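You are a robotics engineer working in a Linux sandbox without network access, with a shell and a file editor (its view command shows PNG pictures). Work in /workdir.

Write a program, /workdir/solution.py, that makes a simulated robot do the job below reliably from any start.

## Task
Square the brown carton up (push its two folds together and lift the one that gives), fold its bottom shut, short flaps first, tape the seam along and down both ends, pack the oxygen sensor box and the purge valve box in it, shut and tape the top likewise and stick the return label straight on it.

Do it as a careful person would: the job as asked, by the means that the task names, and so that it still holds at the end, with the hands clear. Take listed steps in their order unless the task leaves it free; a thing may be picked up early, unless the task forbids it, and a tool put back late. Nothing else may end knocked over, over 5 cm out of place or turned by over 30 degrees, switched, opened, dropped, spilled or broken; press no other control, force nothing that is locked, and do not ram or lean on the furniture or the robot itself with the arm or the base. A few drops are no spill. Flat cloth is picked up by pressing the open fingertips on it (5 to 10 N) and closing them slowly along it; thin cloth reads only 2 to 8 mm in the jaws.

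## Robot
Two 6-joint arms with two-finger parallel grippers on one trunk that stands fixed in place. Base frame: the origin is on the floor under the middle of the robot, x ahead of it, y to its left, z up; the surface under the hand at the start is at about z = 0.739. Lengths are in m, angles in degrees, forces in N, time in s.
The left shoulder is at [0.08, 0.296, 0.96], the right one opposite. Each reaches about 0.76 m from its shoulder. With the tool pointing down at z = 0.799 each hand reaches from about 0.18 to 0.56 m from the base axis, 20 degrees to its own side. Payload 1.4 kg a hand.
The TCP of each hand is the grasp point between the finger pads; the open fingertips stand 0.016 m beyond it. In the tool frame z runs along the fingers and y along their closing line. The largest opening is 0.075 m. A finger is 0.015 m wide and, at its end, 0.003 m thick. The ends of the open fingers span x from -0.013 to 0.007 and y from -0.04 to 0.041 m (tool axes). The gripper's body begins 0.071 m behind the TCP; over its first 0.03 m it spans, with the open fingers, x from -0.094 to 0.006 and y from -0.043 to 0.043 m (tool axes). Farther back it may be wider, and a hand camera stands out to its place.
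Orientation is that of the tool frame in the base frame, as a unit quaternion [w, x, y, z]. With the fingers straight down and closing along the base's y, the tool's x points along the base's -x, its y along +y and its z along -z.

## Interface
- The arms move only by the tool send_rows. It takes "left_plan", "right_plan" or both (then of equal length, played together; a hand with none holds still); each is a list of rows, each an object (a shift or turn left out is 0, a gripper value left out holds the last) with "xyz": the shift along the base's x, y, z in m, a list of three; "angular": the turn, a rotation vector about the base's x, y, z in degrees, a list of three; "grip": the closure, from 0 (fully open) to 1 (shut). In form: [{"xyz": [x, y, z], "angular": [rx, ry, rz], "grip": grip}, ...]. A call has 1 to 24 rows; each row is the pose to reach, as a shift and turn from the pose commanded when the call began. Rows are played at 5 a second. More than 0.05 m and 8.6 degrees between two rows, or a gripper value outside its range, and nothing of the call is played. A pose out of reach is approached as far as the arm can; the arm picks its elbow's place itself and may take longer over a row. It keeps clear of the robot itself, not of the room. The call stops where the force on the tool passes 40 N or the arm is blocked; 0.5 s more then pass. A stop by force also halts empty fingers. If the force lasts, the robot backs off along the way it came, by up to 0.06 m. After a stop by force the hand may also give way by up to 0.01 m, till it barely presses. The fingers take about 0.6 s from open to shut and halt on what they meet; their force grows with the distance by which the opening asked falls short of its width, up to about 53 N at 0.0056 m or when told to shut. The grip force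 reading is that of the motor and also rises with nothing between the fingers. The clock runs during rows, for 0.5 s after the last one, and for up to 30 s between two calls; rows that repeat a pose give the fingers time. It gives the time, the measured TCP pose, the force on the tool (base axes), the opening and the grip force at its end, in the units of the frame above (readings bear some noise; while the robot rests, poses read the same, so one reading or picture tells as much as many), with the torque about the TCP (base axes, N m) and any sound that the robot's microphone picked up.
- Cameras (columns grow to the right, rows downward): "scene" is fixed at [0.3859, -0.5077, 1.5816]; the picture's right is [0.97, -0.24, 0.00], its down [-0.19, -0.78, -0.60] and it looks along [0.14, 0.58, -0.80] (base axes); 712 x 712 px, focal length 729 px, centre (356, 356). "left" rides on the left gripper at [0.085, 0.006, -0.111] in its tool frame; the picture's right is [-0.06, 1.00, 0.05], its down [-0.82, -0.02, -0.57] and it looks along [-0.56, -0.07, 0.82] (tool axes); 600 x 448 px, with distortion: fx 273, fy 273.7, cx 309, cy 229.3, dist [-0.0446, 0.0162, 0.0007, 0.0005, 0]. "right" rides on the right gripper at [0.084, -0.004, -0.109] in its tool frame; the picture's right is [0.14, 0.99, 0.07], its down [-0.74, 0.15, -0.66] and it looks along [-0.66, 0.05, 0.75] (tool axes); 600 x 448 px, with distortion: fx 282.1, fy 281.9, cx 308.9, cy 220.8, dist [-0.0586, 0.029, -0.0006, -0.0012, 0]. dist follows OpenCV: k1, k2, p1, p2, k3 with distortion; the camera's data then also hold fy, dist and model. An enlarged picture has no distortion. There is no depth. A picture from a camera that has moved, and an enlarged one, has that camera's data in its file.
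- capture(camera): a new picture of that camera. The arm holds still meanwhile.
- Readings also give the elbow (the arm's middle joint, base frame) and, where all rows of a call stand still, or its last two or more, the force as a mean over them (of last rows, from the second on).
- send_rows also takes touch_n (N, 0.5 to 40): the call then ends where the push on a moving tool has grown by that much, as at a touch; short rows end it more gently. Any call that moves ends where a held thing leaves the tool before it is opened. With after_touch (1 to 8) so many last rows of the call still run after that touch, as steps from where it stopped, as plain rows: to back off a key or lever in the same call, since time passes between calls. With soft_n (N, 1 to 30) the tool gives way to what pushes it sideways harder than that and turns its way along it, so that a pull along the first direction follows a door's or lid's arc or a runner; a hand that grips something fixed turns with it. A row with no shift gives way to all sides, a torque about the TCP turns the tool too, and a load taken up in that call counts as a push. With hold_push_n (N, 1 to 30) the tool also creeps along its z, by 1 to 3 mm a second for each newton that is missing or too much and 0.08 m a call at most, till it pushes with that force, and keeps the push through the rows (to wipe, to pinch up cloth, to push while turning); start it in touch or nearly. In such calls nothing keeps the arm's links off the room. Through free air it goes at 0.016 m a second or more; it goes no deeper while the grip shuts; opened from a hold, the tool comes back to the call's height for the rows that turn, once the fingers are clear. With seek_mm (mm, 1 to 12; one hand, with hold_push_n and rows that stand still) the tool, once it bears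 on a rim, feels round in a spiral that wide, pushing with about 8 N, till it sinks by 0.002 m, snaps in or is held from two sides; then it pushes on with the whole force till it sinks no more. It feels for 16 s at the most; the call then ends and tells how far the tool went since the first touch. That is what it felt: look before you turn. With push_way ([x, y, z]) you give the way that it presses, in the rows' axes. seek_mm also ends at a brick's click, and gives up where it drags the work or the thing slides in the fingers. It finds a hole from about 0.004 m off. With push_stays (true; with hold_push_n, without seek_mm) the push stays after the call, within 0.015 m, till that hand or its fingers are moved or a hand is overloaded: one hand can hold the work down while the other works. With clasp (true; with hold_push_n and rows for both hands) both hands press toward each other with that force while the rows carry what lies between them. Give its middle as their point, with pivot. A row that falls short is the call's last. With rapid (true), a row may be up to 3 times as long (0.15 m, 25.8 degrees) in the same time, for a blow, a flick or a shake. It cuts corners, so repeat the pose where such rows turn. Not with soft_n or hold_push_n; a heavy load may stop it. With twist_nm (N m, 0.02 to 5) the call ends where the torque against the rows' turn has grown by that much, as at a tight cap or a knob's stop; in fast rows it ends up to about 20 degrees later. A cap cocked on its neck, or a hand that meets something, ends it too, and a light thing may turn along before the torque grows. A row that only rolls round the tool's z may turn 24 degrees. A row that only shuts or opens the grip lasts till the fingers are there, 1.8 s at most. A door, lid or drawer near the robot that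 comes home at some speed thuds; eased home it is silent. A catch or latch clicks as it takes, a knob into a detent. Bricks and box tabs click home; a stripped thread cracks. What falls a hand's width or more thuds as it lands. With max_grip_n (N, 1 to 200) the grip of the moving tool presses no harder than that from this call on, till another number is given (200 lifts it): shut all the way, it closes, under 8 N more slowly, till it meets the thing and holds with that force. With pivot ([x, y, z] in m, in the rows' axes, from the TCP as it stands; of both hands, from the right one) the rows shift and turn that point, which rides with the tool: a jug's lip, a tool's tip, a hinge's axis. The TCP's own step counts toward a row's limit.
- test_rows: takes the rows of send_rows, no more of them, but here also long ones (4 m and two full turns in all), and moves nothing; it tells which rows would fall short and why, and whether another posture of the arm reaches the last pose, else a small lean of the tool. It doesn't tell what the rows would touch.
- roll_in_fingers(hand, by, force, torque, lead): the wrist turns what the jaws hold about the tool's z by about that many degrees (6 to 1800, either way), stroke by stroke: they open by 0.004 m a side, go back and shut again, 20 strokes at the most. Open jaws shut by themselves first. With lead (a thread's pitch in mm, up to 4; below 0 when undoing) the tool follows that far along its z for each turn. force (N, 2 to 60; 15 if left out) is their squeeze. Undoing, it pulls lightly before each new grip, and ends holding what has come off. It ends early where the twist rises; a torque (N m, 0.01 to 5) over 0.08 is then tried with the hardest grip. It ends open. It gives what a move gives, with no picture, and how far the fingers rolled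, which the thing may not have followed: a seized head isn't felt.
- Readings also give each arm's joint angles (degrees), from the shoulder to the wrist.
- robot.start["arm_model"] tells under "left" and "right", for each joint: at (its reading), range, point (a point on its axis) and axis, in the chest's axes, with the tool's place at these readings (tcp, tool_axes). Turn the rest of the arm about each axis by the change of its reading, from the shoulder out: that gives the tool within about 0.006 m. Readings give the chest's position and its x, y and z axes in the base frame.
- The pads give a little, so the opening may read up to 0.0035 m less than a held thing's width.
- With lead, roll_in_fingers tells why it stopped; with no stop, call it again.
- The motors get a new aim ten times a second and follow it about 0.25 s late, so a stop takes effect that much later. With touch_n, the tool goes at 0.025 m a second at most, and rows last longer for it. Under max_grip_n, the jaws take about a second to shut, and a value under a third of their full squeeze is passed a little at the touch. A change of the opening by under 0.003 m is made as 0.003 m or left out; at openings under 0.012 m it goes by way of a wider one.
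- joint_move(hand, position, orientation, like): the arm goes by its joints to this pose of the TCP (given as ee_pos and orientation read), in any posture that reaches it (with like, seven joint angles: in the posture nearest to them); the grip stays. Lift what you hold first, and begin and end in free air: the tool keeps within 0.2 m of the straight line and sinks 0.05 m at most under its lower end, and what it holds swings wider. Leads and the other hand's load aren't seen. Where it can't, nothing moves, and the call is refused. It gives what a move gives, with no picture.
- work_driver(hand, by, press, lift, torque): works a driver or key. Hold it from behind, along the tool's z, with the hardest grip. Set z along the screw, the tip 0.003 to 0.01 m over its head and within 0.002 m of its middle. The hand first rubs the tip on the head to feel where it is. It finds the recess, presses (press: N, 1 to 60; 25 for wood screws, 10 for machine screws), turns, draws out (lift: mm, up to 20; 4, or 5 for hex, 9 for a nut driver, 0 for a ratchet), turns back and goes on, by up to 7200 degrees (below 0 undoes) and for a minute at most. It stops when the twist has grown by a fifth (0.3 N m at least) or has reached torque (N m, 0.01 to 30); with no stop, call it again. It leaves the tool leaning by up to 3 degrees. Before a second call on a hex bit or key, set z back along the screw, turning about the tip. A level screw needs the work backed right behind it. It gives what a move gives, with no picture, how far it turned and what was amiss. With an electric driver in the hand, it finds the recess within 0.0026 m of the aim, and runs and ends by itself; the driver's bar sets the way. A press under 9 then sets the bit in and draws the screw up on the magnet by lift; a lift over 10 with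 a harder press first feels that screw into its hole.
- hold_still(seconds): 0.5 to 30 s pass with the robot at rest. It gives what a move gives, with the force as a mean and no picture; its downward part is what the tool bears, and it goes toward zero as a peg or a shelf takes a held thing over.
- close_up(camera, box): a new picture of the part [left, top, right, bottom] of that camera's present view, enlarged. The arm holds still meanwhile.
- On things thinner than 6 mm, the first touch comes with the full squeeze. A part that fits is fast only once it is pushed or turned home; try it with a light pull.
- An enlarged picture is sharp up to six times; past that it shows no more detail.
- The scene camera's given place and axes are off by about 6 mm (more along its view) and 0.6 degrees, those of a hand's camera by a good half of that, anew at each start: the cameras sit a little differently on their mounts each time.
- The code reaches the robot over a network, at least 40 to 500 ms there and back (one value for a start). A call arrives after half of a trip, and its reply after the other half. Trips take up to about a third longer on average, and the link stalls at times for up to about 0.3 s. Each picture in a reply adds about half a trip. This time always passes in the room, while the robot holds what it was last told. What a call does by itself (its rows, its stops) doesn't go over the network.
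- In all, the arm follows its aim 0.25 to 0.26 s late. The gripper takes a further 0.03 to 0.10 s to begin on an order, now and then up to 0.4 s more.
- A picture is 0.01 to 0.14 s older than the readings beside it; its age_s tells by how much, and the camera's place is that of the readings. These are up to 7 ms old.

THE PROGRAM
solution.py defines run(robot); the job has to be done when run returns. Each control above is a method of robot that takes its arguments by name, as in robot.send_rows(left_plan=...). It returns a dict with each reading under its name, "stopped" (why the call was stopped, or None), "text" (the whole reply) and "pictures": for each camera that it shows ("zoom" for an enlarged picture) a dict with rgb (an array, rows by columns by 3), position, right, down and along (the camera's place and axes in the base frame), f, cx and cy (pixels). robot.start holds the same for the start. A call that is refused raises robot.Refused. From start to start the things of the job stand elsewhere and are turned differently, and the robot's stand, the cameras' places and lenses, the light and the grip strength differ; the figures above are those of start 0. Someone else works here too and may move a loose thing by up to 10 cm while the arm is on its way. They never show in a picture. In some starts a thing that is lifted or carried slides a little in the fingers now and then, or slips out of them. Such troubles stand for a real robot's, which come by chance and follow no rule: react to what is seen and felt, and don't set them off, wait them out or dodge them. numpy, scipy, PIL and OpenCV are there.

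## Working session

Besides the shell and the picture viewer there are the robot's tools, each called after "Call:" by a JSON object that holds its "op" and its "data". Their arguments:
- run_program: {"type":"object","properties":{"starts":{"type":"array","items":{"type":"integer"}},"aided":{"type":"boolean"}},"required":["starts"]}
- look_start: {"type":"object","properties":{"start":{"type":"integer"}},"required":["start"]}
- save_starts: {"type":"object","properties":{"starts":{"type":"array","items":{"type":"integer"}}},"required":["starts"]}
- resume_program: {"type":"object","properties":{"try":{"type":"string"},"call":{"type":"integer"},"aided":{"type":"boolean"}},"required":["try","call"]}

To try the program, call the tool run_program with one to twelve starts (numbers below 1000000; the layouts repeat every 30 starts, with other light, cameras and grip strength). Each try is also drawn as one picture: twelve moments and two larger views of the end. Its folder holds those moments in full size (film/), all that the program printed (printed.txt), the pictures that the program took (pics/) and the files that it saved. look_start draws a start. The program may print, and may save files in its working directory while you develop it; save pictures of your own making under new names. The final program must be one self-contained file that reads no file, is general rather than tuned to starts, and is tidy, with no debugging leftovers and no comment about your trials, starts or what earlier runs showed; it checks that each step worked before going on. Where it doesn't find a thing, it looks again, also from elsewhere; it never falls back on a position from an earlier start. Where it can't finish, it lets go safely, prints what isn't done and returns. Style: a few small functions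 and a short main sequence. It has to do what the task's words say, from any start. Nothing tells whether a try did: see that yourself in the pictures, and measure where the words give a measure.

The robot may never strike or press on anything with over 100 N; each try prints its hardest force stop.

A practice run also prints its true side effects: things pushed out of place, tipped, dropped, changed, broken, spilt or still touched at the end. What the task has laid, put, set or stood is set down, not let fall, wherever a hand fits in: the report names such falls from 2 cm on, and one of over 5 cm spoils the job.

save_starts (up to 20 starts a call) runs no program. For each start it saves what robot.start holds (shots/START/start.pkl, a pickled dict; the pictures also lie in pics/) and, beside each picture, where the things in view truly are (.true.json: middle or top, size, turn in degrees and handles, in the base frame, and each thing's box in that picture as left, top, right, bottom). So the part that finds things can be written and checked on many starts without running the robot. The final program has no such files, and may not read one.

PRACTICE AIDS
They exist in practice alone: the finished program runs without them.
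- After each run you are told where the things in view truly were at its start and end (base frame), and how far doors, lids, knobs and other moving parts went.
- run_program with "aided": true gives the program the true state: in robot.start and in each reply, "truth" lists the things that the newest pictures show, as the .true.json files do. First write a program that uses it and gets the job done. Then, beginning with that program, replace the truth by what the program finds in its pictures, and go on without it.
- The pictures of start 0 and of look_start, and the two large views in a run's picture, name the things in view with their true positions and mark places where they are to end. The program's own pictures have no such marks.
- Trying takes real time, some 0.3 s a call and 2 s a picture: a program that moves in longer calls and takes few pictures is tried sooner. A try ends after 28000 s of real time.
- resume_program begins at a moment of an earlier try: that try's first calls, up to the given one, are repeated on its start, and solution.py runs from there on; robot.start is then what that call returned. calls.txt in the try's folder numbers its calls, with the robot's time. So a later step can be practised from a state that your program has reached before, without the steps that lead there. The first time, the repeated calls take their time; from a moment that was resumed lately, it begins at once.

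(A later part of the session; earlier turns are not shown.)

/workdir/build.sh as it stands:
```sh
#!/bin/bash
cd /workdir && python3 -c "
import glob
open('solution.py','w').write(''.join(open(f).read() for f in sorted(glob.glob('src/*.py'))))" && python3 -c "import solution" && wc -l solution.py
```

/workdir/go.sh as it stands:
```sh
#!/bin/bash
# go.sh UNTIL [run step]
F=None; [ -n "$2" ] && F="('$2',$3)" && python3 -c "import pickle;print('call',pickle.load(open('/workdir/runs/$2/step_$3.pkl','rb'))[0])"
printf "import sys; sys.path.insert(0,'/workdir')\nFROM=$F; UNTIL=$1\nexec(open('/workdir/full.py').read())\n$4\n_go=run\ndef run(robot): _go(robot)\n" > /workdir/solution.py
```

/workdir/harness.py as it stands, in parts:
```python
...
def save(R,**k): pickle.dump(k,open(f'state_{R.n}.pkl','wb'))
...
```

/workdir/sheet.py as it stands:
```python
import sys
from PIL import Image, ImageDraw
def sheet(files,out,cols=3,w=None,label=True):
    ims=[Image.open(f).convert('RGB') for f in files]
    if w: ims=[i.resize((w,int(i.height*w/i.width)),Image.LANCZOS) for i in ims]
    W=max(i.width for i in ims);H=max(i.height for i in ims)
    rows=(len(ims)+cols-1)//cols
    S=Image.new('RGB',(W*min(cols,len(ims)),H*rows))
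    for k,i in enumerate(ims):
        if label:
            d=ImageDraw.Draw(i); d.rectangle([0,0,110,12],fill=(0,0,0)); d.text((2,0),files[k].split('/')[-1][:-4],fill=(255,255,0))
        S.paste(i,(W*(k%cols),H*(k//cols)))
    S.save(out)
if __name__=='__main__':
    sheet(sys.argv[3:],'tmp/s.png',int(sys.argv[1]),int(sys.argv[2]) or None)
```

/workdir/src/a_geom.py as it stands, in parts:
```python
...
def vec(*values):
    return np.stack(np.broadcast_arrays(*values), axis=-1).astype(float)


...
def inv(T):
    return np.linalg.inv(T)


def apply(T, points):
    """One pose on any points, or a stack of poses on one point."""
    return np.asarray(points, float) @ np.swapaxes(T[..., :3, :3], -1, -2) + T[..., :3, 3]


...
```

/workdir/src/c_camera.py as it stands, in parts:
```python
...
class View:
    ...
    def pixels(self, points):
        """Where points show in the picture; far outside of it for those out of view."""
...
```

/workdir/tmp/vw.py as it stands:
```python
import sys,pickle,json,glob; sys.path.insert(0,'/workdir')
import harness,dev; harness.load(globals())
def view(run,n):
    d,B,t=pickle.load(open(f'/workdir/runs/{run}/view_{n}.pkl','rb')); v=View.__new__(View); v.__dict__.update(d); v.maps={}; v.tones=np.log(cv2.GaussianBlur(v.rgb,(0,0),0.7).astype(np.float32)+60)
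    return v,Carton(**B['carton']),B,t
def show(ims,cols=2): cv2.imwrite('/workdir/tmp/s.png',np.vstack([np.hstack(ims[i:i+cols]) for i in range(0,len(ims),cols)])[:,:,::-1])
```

Call:
{"op": "run_program", "data": {"starts": [34]}}

```text
start 34: the program ran to its end; ended at 1383 s after 600 calls; force stops 0; side effects: none; picture: runs/124_start34/film.png
truly, at the start (base frame, m): brown carton middle [0.398, -0.053, 0.734], turned -48.0 degrees; oxygen sensor box middle [0.331, 0.153, 0.75], turned -99.0 degrees; brown carton inside top [0.364, -0.083, 0.821], turned -48.0 degrees; purge valve box middle [0.447, 0.256, 0.753], turned 146.0 degrees; return label middle [0.569, 0.211, 0.807], turned -92.0 degrees; brown carton left bottom flap middle [0.307, -0.087, 0.741], turned to 0.0 degrees (shut 90.0, open 0.0); brown carton front bottom flap middle [0.327, -0.116, 0.734], turned to 0.0 degrees (shut 90.0, open 0.0); brown carton left wall middle [0.374, -0.027, 0.741], turned to 2.0 degrees (shut 90.0, open 0.0); brown carton back bottom flap middle [0.44, -0.243, 0.744], turned to 0.0 degrees (shut 90.0, open 0.0); brown carton left top flap middle [0.442, 0.033, 0.741], turned to 0.0 degrees (shut 90.0, open 0.0); brown carton front top flap middle [0.468, 0.009, 0.734], turned to 0.0 degrees (shut 90.0, open 0.0); brown carton back wall middle [0.51, -0.181, 0.744], turned to 178.0 degrees (shut 90.0, open 0.0); brown carton right bottom flap middle [0.466, -0.267, 0.737], turned to -0.0 degrees (shut 90.0, open 0.0); label feeder middle [0.595, 0.21, 0.77], turned -92.0 degrees; brown carton right wall middle [0.534, -0.207, 0.737], turned to 2.0 degrees (shut 90.0, open 0.0); brown carton back top flap middle [0.581, -0.118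, 0.744], turned to 0.0 degrees (shut 90.0, open 0.0)
truly, at the end (base frame, m): brown carton middle [0.47, -0.042, 0.784], turned -56.0 degrees; return label middle [0.436, -0.07, 0.837], turned -145.0 degrees; brown carton back top flap middle [0.365, -0.12, 0.835], turned to 90.2 degrees (shut 90.0, open 0.0); brown carton right top flap middle [0.443, -0.159, 0.828], turned to 94.4 degrees (shut 90.0, open 0.0); brown carton back wall middle [0.329, -0.144, 0.785], turned to 92.2 degrees (shut 90.0, open 0.0); brown carton right wall middle [0.468, -0.194, 0.785], turned to 87.8 degrees (shut 90.0, open 0.0); red tape gun middle [0.544, -0.452, 0.761], turned 13.0 degrees; brown carton front top flap middle [0.434, -0.066, 0.835], turned to 90.3 degrees (shut 90.0, open 0.0); brown carton left top flap middle [0.357, -0.027, 0.828], turned to 94.2 degrees (shut 90.0, open 0.0); label feeder middle [0.595, 0.21, 0.77], turned -92.0 degrees
truly, parts that move: brown carton left bottom flap turns from 90 (shut) to 0 (open) degrees: 0 at the start, -0.1 to 159.4 on the way, 91.4 at the end; brown carton front bottom flap turns from 90 (shut) to 0 (open) degrees: 0 at the start, -2.6 to 90.4 on the way, 90 at the end; brown carton left wall turns from 90 (shut) to 0 (open) degrees: 2 at the start, 2 to 135 on the way, 87.8 at the end; brown carton back bottom flap turns from 90 (shut) to 0 (open) degrees: 0 at the start, -5.4 to 90.4 on the way, 90 at the end; brown carton left top flap turns from 90 (shut) to 0 (open) degrees: 0 at the start, 0 to 157.2 on the way, 94.2 at the end; brown carton front top flap turns from 90 (shut) to 0 (open) degrees: 0 at the start, -50.9 to 90.4 on the way, 90.3 at the end; brown carton back wall turns from 90 (shut) to 0 (open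) degrees: 178 at the start, 45 to 178 on the way, 92.2 at the end; brown carton right bottom flap turns from 90 (shut) to 0 (open) degrees: -0 at the start, -0 to 155.9 on the way, 89.7 at the end
Done: setting the boxes aside
Done: laying the tape gun ready
Done: squaring the carton up
Done: standing it on its end
Done: folding the bottom's short flaps
Done: shutting and taping the bottom
Done: turning the carton over
Done: packing the purge valve box
Done: packing the oxygen sensor box
Done: folding the top's short flaps
Done: shutting and taping the top
Done: sticking the label on
Done: putting the tape gun back
```

View /workdir/runs/124_start34/film.png

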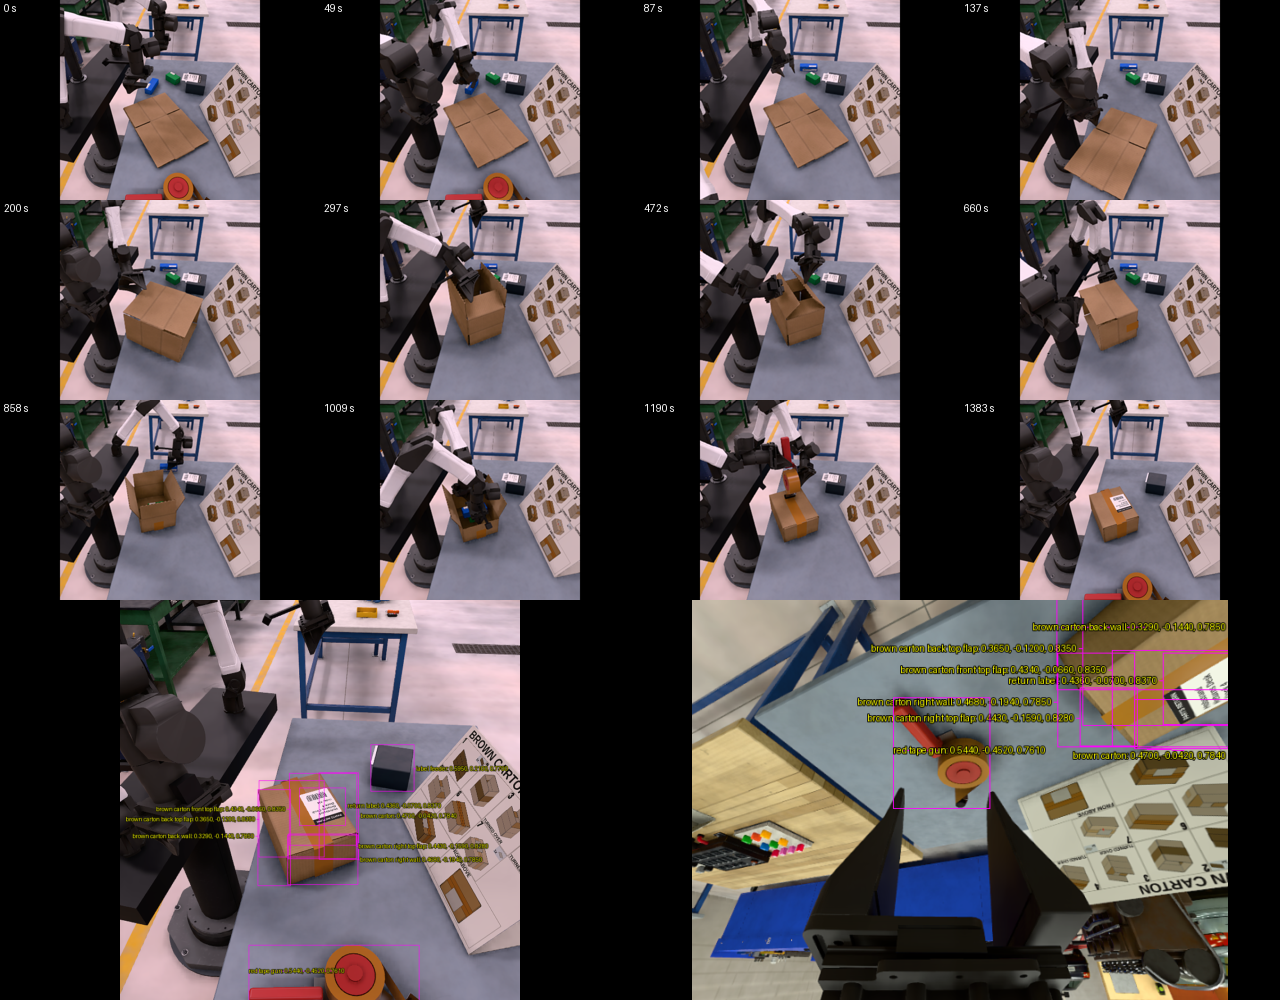

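```bash
cd /workdir && ls runs/124_start34/pics/*.png | xargs -n1 basename | tr '\n' ' '; ls runs/124_start34/film; cat src/l_label.py
```

```text
000_left.png 000_right.png 000_scene.png 002_left.png 003_right.png 006_left.png 007_right.png 009_left.png 010_right.png 013_left.png 014_right.png 017_left.png 018_right.png 021_left.png 022_right.png 024_left.png 025_right.png 028_left.png 029_right.png 032_left.png 047_right.png 060_left.png 061_right.png 078_left.png 079_right.png 107_left.png 108_right.png 123_left.png 124_right.png 141_left.png 142_right.png 160_left.png 161_right.png 193_left.png 194_right.png 208_left.png 209_right.png 224_left.png 225_right.png 250_right.png 254_right.png 260_right.png 291_right.png 300_left.png 301_right.png 304_left.png 307_right.png 322_left.png 323_right.png 338_left.png 339_right.png 352_left.png 353_right.png 373_left.png 374_right.png 378_left.png 391_left.png 403_left.png 406_left.png 419_left.png 435_left.png 436_right.png 452_left.png 453_right.png 483_left.png 484_right.png 497_left.png 498_right.png 512_left.png 513_right.png 540_right.png 543_right.png 549_right.png 579_right.png 587_left.png 588_right.png 590_left.png 592_right.png 595_left.png 641_left.png 643_right.png 654_right.png 00_0s.png
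01_49s.png
02_87s.png
03_137s.png
04_200s.png
05_297s.png
06_472s.png
07_660s.png
08_858s.png
09_1009s.png
10_1190s.png
11_1383s.png


# ----------------------------------------------------------------- labelling

PINCH = vec(-0.043, 0, 0)


def laying_down(place):
    """The label's frames on its way onto a place: its far end, which droops, comes down first."""
    stops = ((-0.04, 0.09, 8), (-0.016, 0.075, 8), (-0.016, 0.066, 8), (-0.034, 0.04, 5), (-0.042, 0.008, 3))
    return [place @ pose((along, 0, height), rot(Y, slope)) @ pose(-PINCH) for along, height, slope in stops]


def plan_label_grasp(bench, label, place):
    """A pinch of the label's free end that suits both the feeder and the place."""
    blocks, widths = bench.blocks(), (0.04, 0.04, 0, 0, 0, 0.01)
    frames = [label, label @ pose(-0.04 * X), label @ pose((-0.03, 0, 0.1))] + laying_down(place)[::2]

    def grasp(x):
        return fingertip(PINCH, rot(Z, x[..., 0]) @ rot(Y, x[..., 1]) @ aim(X, np.sign(x[..., 2:]) * Y))

    def cost(x):
        return sum(risk("left", frame @ grasp(x), blocks, None, width, (), 12) for frame, width in zip(frames, widths)) \
            + (x[:, 0] / 70) ** 2 + ((x[:, 1] - 22) / 35) ** 2

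    x = search(cost, (-70, 15, -1), (70, 50, 1), 60, 5)
    return grasp(x)


def dab(bench, points):
    """Presses the right fingertip on points of the carton, one after the other, and stays on the last."""
    arms, scene = bench.arms, (bench.blocks(), bench.balls("left"))
    for T in plan_stroke("right", points, [scene] * len(points), lambda T, k: 1 + T[:, 2, 2]):
        if arms["right"].push.any():
            arms.move(right=shifted(arms["right"].goal, 0.02 * Z))
        bench.go("right", shifted(T, 0.02 * Z), 1)
        arms.move(0.05, right=T)
        arms.press(right=-8 * Z)


def peel_label(bench, place):
    """Pinches the end of the label that juts out of the feeder and lifts it off."""
    arms, fed = bench.arms, bench.things["feeder"][0] @ pose((-0.026, 0, FEEDER[2]))
    bench.things["label"] = fed, LABEL
    bench.find("label", "left", [], 0.12)
    label = bench.things.pop("label")[0]
    label[2, 3] = fed[2, 3]
    grasp = plan_label_grasp(bench, label, place)
    bench.go("left", label @ pose(-0.04 * X) @ grasp, 0.48)
    arms.move(0.05, left=label @ grasp)
    if length(arms["left"].lag()) > 0.007:
        raise Failed("the fingers did not get round the label")
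    arms.move(0.015, grips=dict(left=0.87), left=shifted(label @ grasp, 0.012 * Z))
    with suppress(Stopped):
        arms.grip("left", 1)
    drooping = apply(inv(grasp) @ pose(PINCH, rot(Y, 15)), vec((0.03, 0.06, 0.085), 0, 0))
    arms["left"].carry(balls=np.c_[drooping, np.full(3, 0.035)])
    bench.loads["left"] = "label", grasp
    arms.move(0.05, grips=dict(left=1), left=[label @ pose(shift) @ grasp for shift in ((-0.01, 0, 0.02), (-0.03, 0, 0.1))])


def stick_label(bench):
    if not (bench.loads or close_to(bench.carton.frame, bench.spots.top_up, 0.025, 15)):
        shift_carton(bench, bench.spots.top_up)
    arms, place = bench.arms, bench.carton.face() @ pose(0.043 * Y)
    if not bench.loads:
        peel_label(bench, place)
    way = [frame @ bench.loads["left"][1] for frame in laying_down(place)]
    bench.go("left", way[0])
    arms.move(0.05, left=way[1:])
    arms["left"].carry()
    bench.loads.clear()
    dab(bench, [apply(place, (0.03, 0, 0.002))])
    arms.grip("left", 0.85)
    arms.move(0.04, left=shifted(way[-1], place[:3, :3] @ (-0.048, 0, 0.004)))
    bench.withdraw("left")
    dab(bench, apply(place, [(along, across, 0.002) for along in (0.045, 0, -0.045) for across in (-0.024, 0.024)]))
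    bench.withdraw("right")
    bench.things["label"] = place, LABEL
    bench.find("label", "left", [], 0.08)
    if not close_to(bench.things["label"][0], place, 0.03, 8):
        raise Failed("the label is not straight on the carton")
```

```bash
cd /workdir/runs/124_start34/pics && python3 /workdir/sheet.py 3 600 304_left.png 307_right.png 590_left.png 592_right.png 595_left.png 643_right.png; cd /workdir; ls pics tmp/*.png | head -40 | tr '\n' ' '
```

```text
tmp/a.png tmp/s.png tmp/sheet0.png tmp/sheet12.png tmp/sheet18.png tmp/sheet6.png tmp/v.png  pics: Traceback (most recent call last):
  File "/workdir/sheet.py", line 15, in <module>
    sheet(sys.argv[3:],'tmp/s.png',int(sys.argv[1]),int(sys.argv[2]) or None)
    ~~~~~^^^^^^^^^^^^^^^^^^^^^^^^^^^^^^^^^^^^^^^^^^^^^^^^^^^^^^^^^^^^^^^^^^^^
  File "/workdir/sheet.py", line 13, in sheet
    S.save(out)
    ~~~~~~^^^^^
    fp = builtins.open(filename, "w+b")
FileNotFoundError: [Errno 2] No such file or directory: 'tmp/s.png'
```

View /workdir/tmp/s.png

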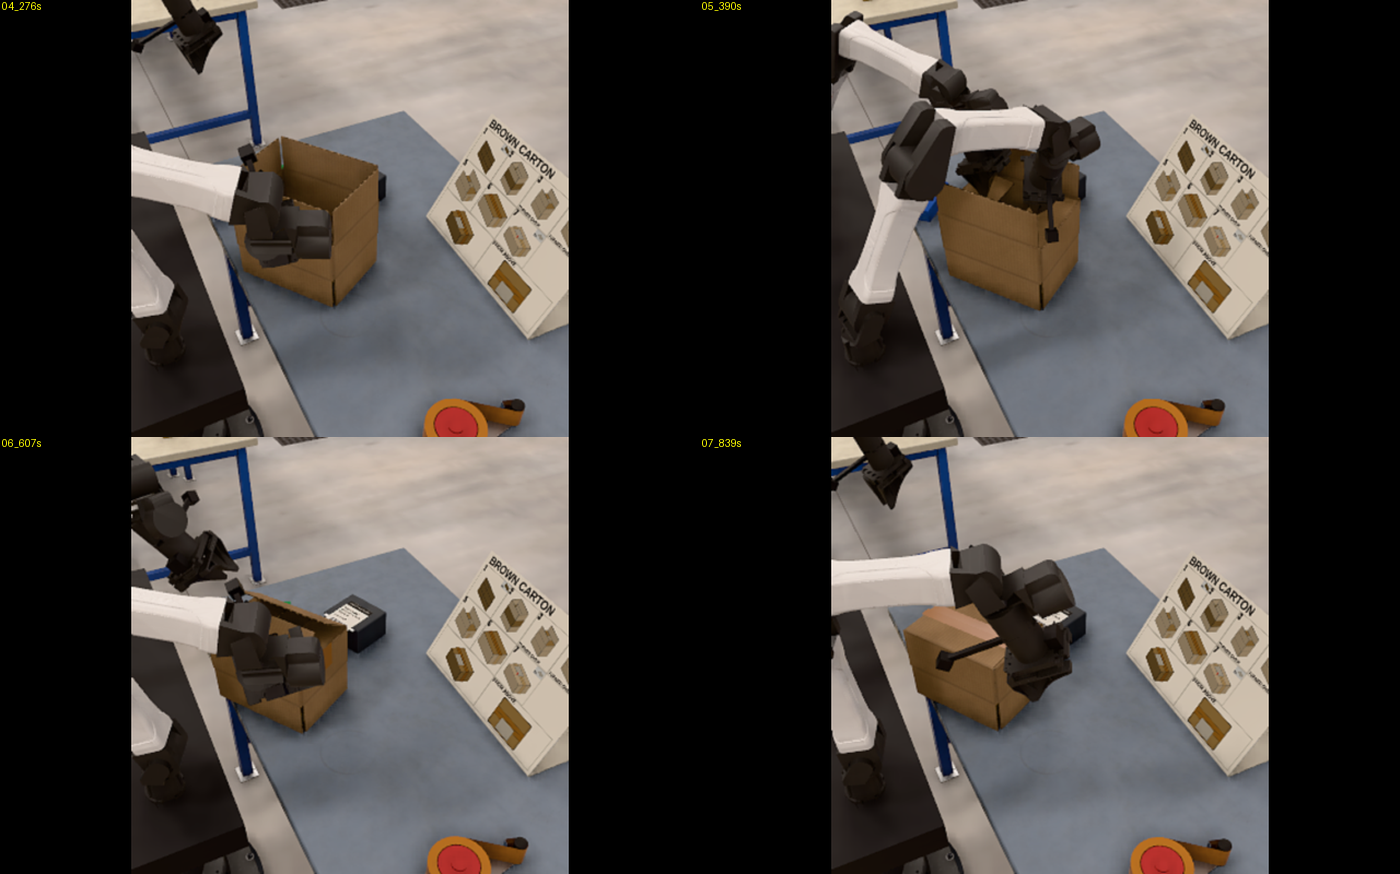

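```bash
cd /workdir && P=runs/124_start34/pics; python3 sheet.py 3 560 $P/304_left.png $P/307_right.png $P/590_left.png $P/592_right.png $P/641_left.png $P/643_right.png
```

```text
(no output)
```

View /workdir/tmp/s.png

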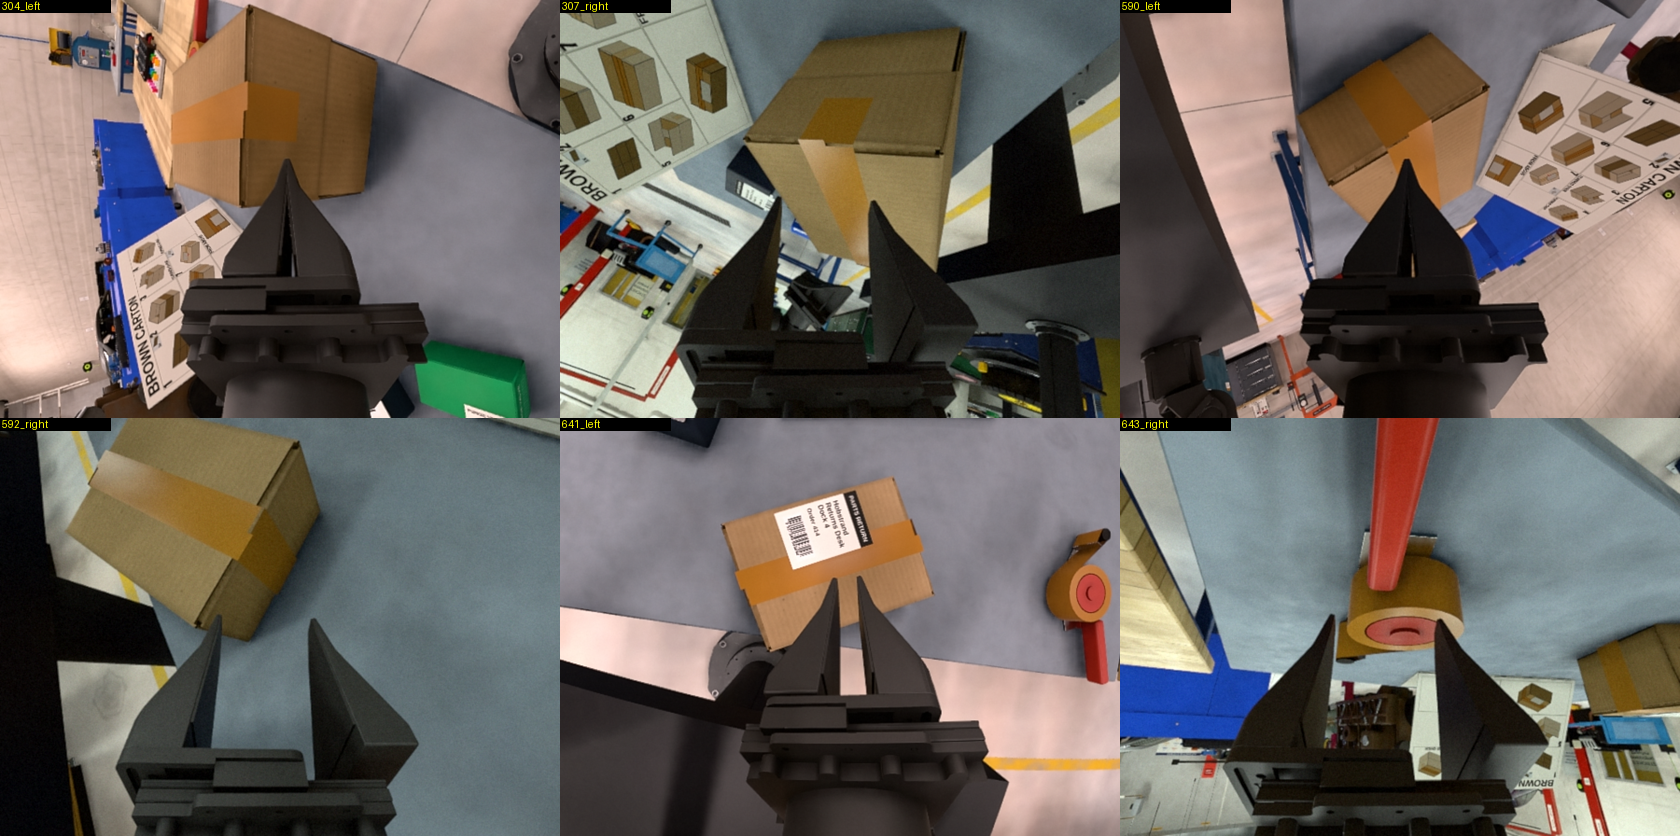

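```bash
cd /workdir && cat > solution.py <<'E'
import numpy as np
from PIL import Image
def run(robot):
    r = robot.close_up(camera="scene", box=[440, 170, 712, 560])
    Image.fromarray(r["pictures"]["zoom"]["rgb"]).save("leaf.png")
E
cat > tmp/t8.py <<'E'
exec(open('/workdir/tmp/vw.py').read())
import os
ims=[]
for run in ('119_start2','119_start3','119_start7','119_start8','119_start10','119_start13'):
    best=None
    for f in glob.glob(f'/workdir/runs/{run}/view_*.pkl'):
        v,C,B,t=view(run,int(f.split('_')[-1][:-4])); T=B['things']['leaflet'][0]
        P=apply(T,np.array([(0.15,0.22,0.02),(0.15,-0.22,0.02),(-0.15,-0.22,0.02),(-0.15,0.22,0.02)])); px=v.pixels(P)
        if not np.isfinite(px).all() or (px<0).any() or (px>(600,448)).any() or (apply(inv(v.frame),P)[:,2]<0.05).any(): continue
        g=apply(T,vec(np.linspace(0.16,-0.16,400)[:,None],np.linspace(0.23,-0.23,560)[None],0.02)); pp=v.pixels(g).astype(np.float32)
        im=cv2.remap(v.rgb,pp[...,0],pp[...,1],cv2.INTER_CUBIC); a=cv2.contourArea(px.astype(np.float32))*(im.min(-1)>90).mean()**6
        if not best or a>best[0]: best=a,im
    ims.append(best[1])
show(ims,3)
E
python3 tmp/t8.py; ./build.sh
```

```text
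2044 solution.py
```

View /workdir/tmp/s.png

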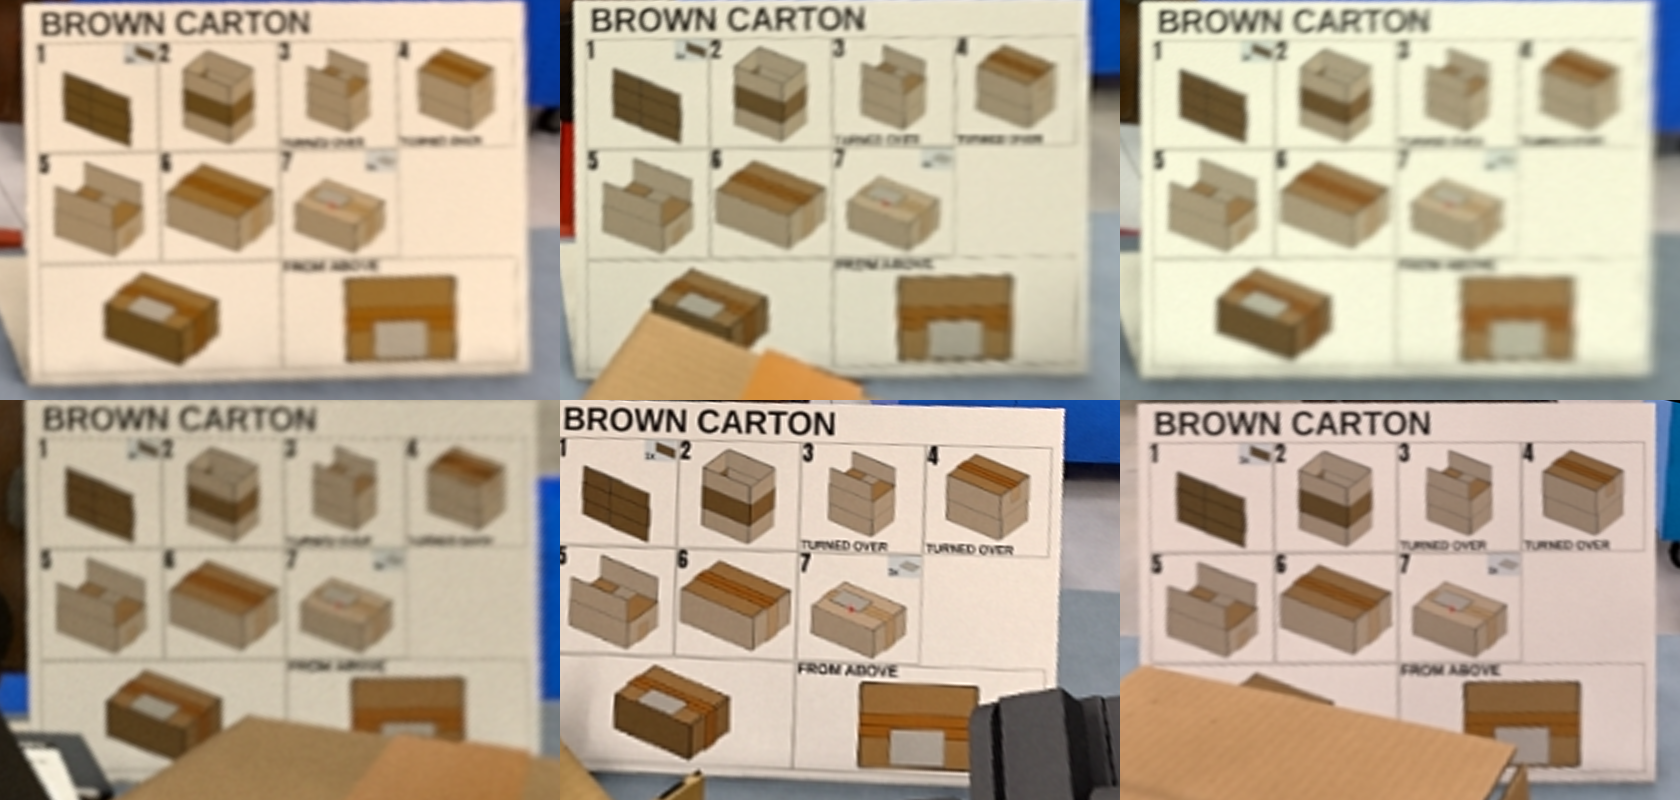

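```bash
cd /workdir && ./go.sh 13
```

```text
(no output)
```

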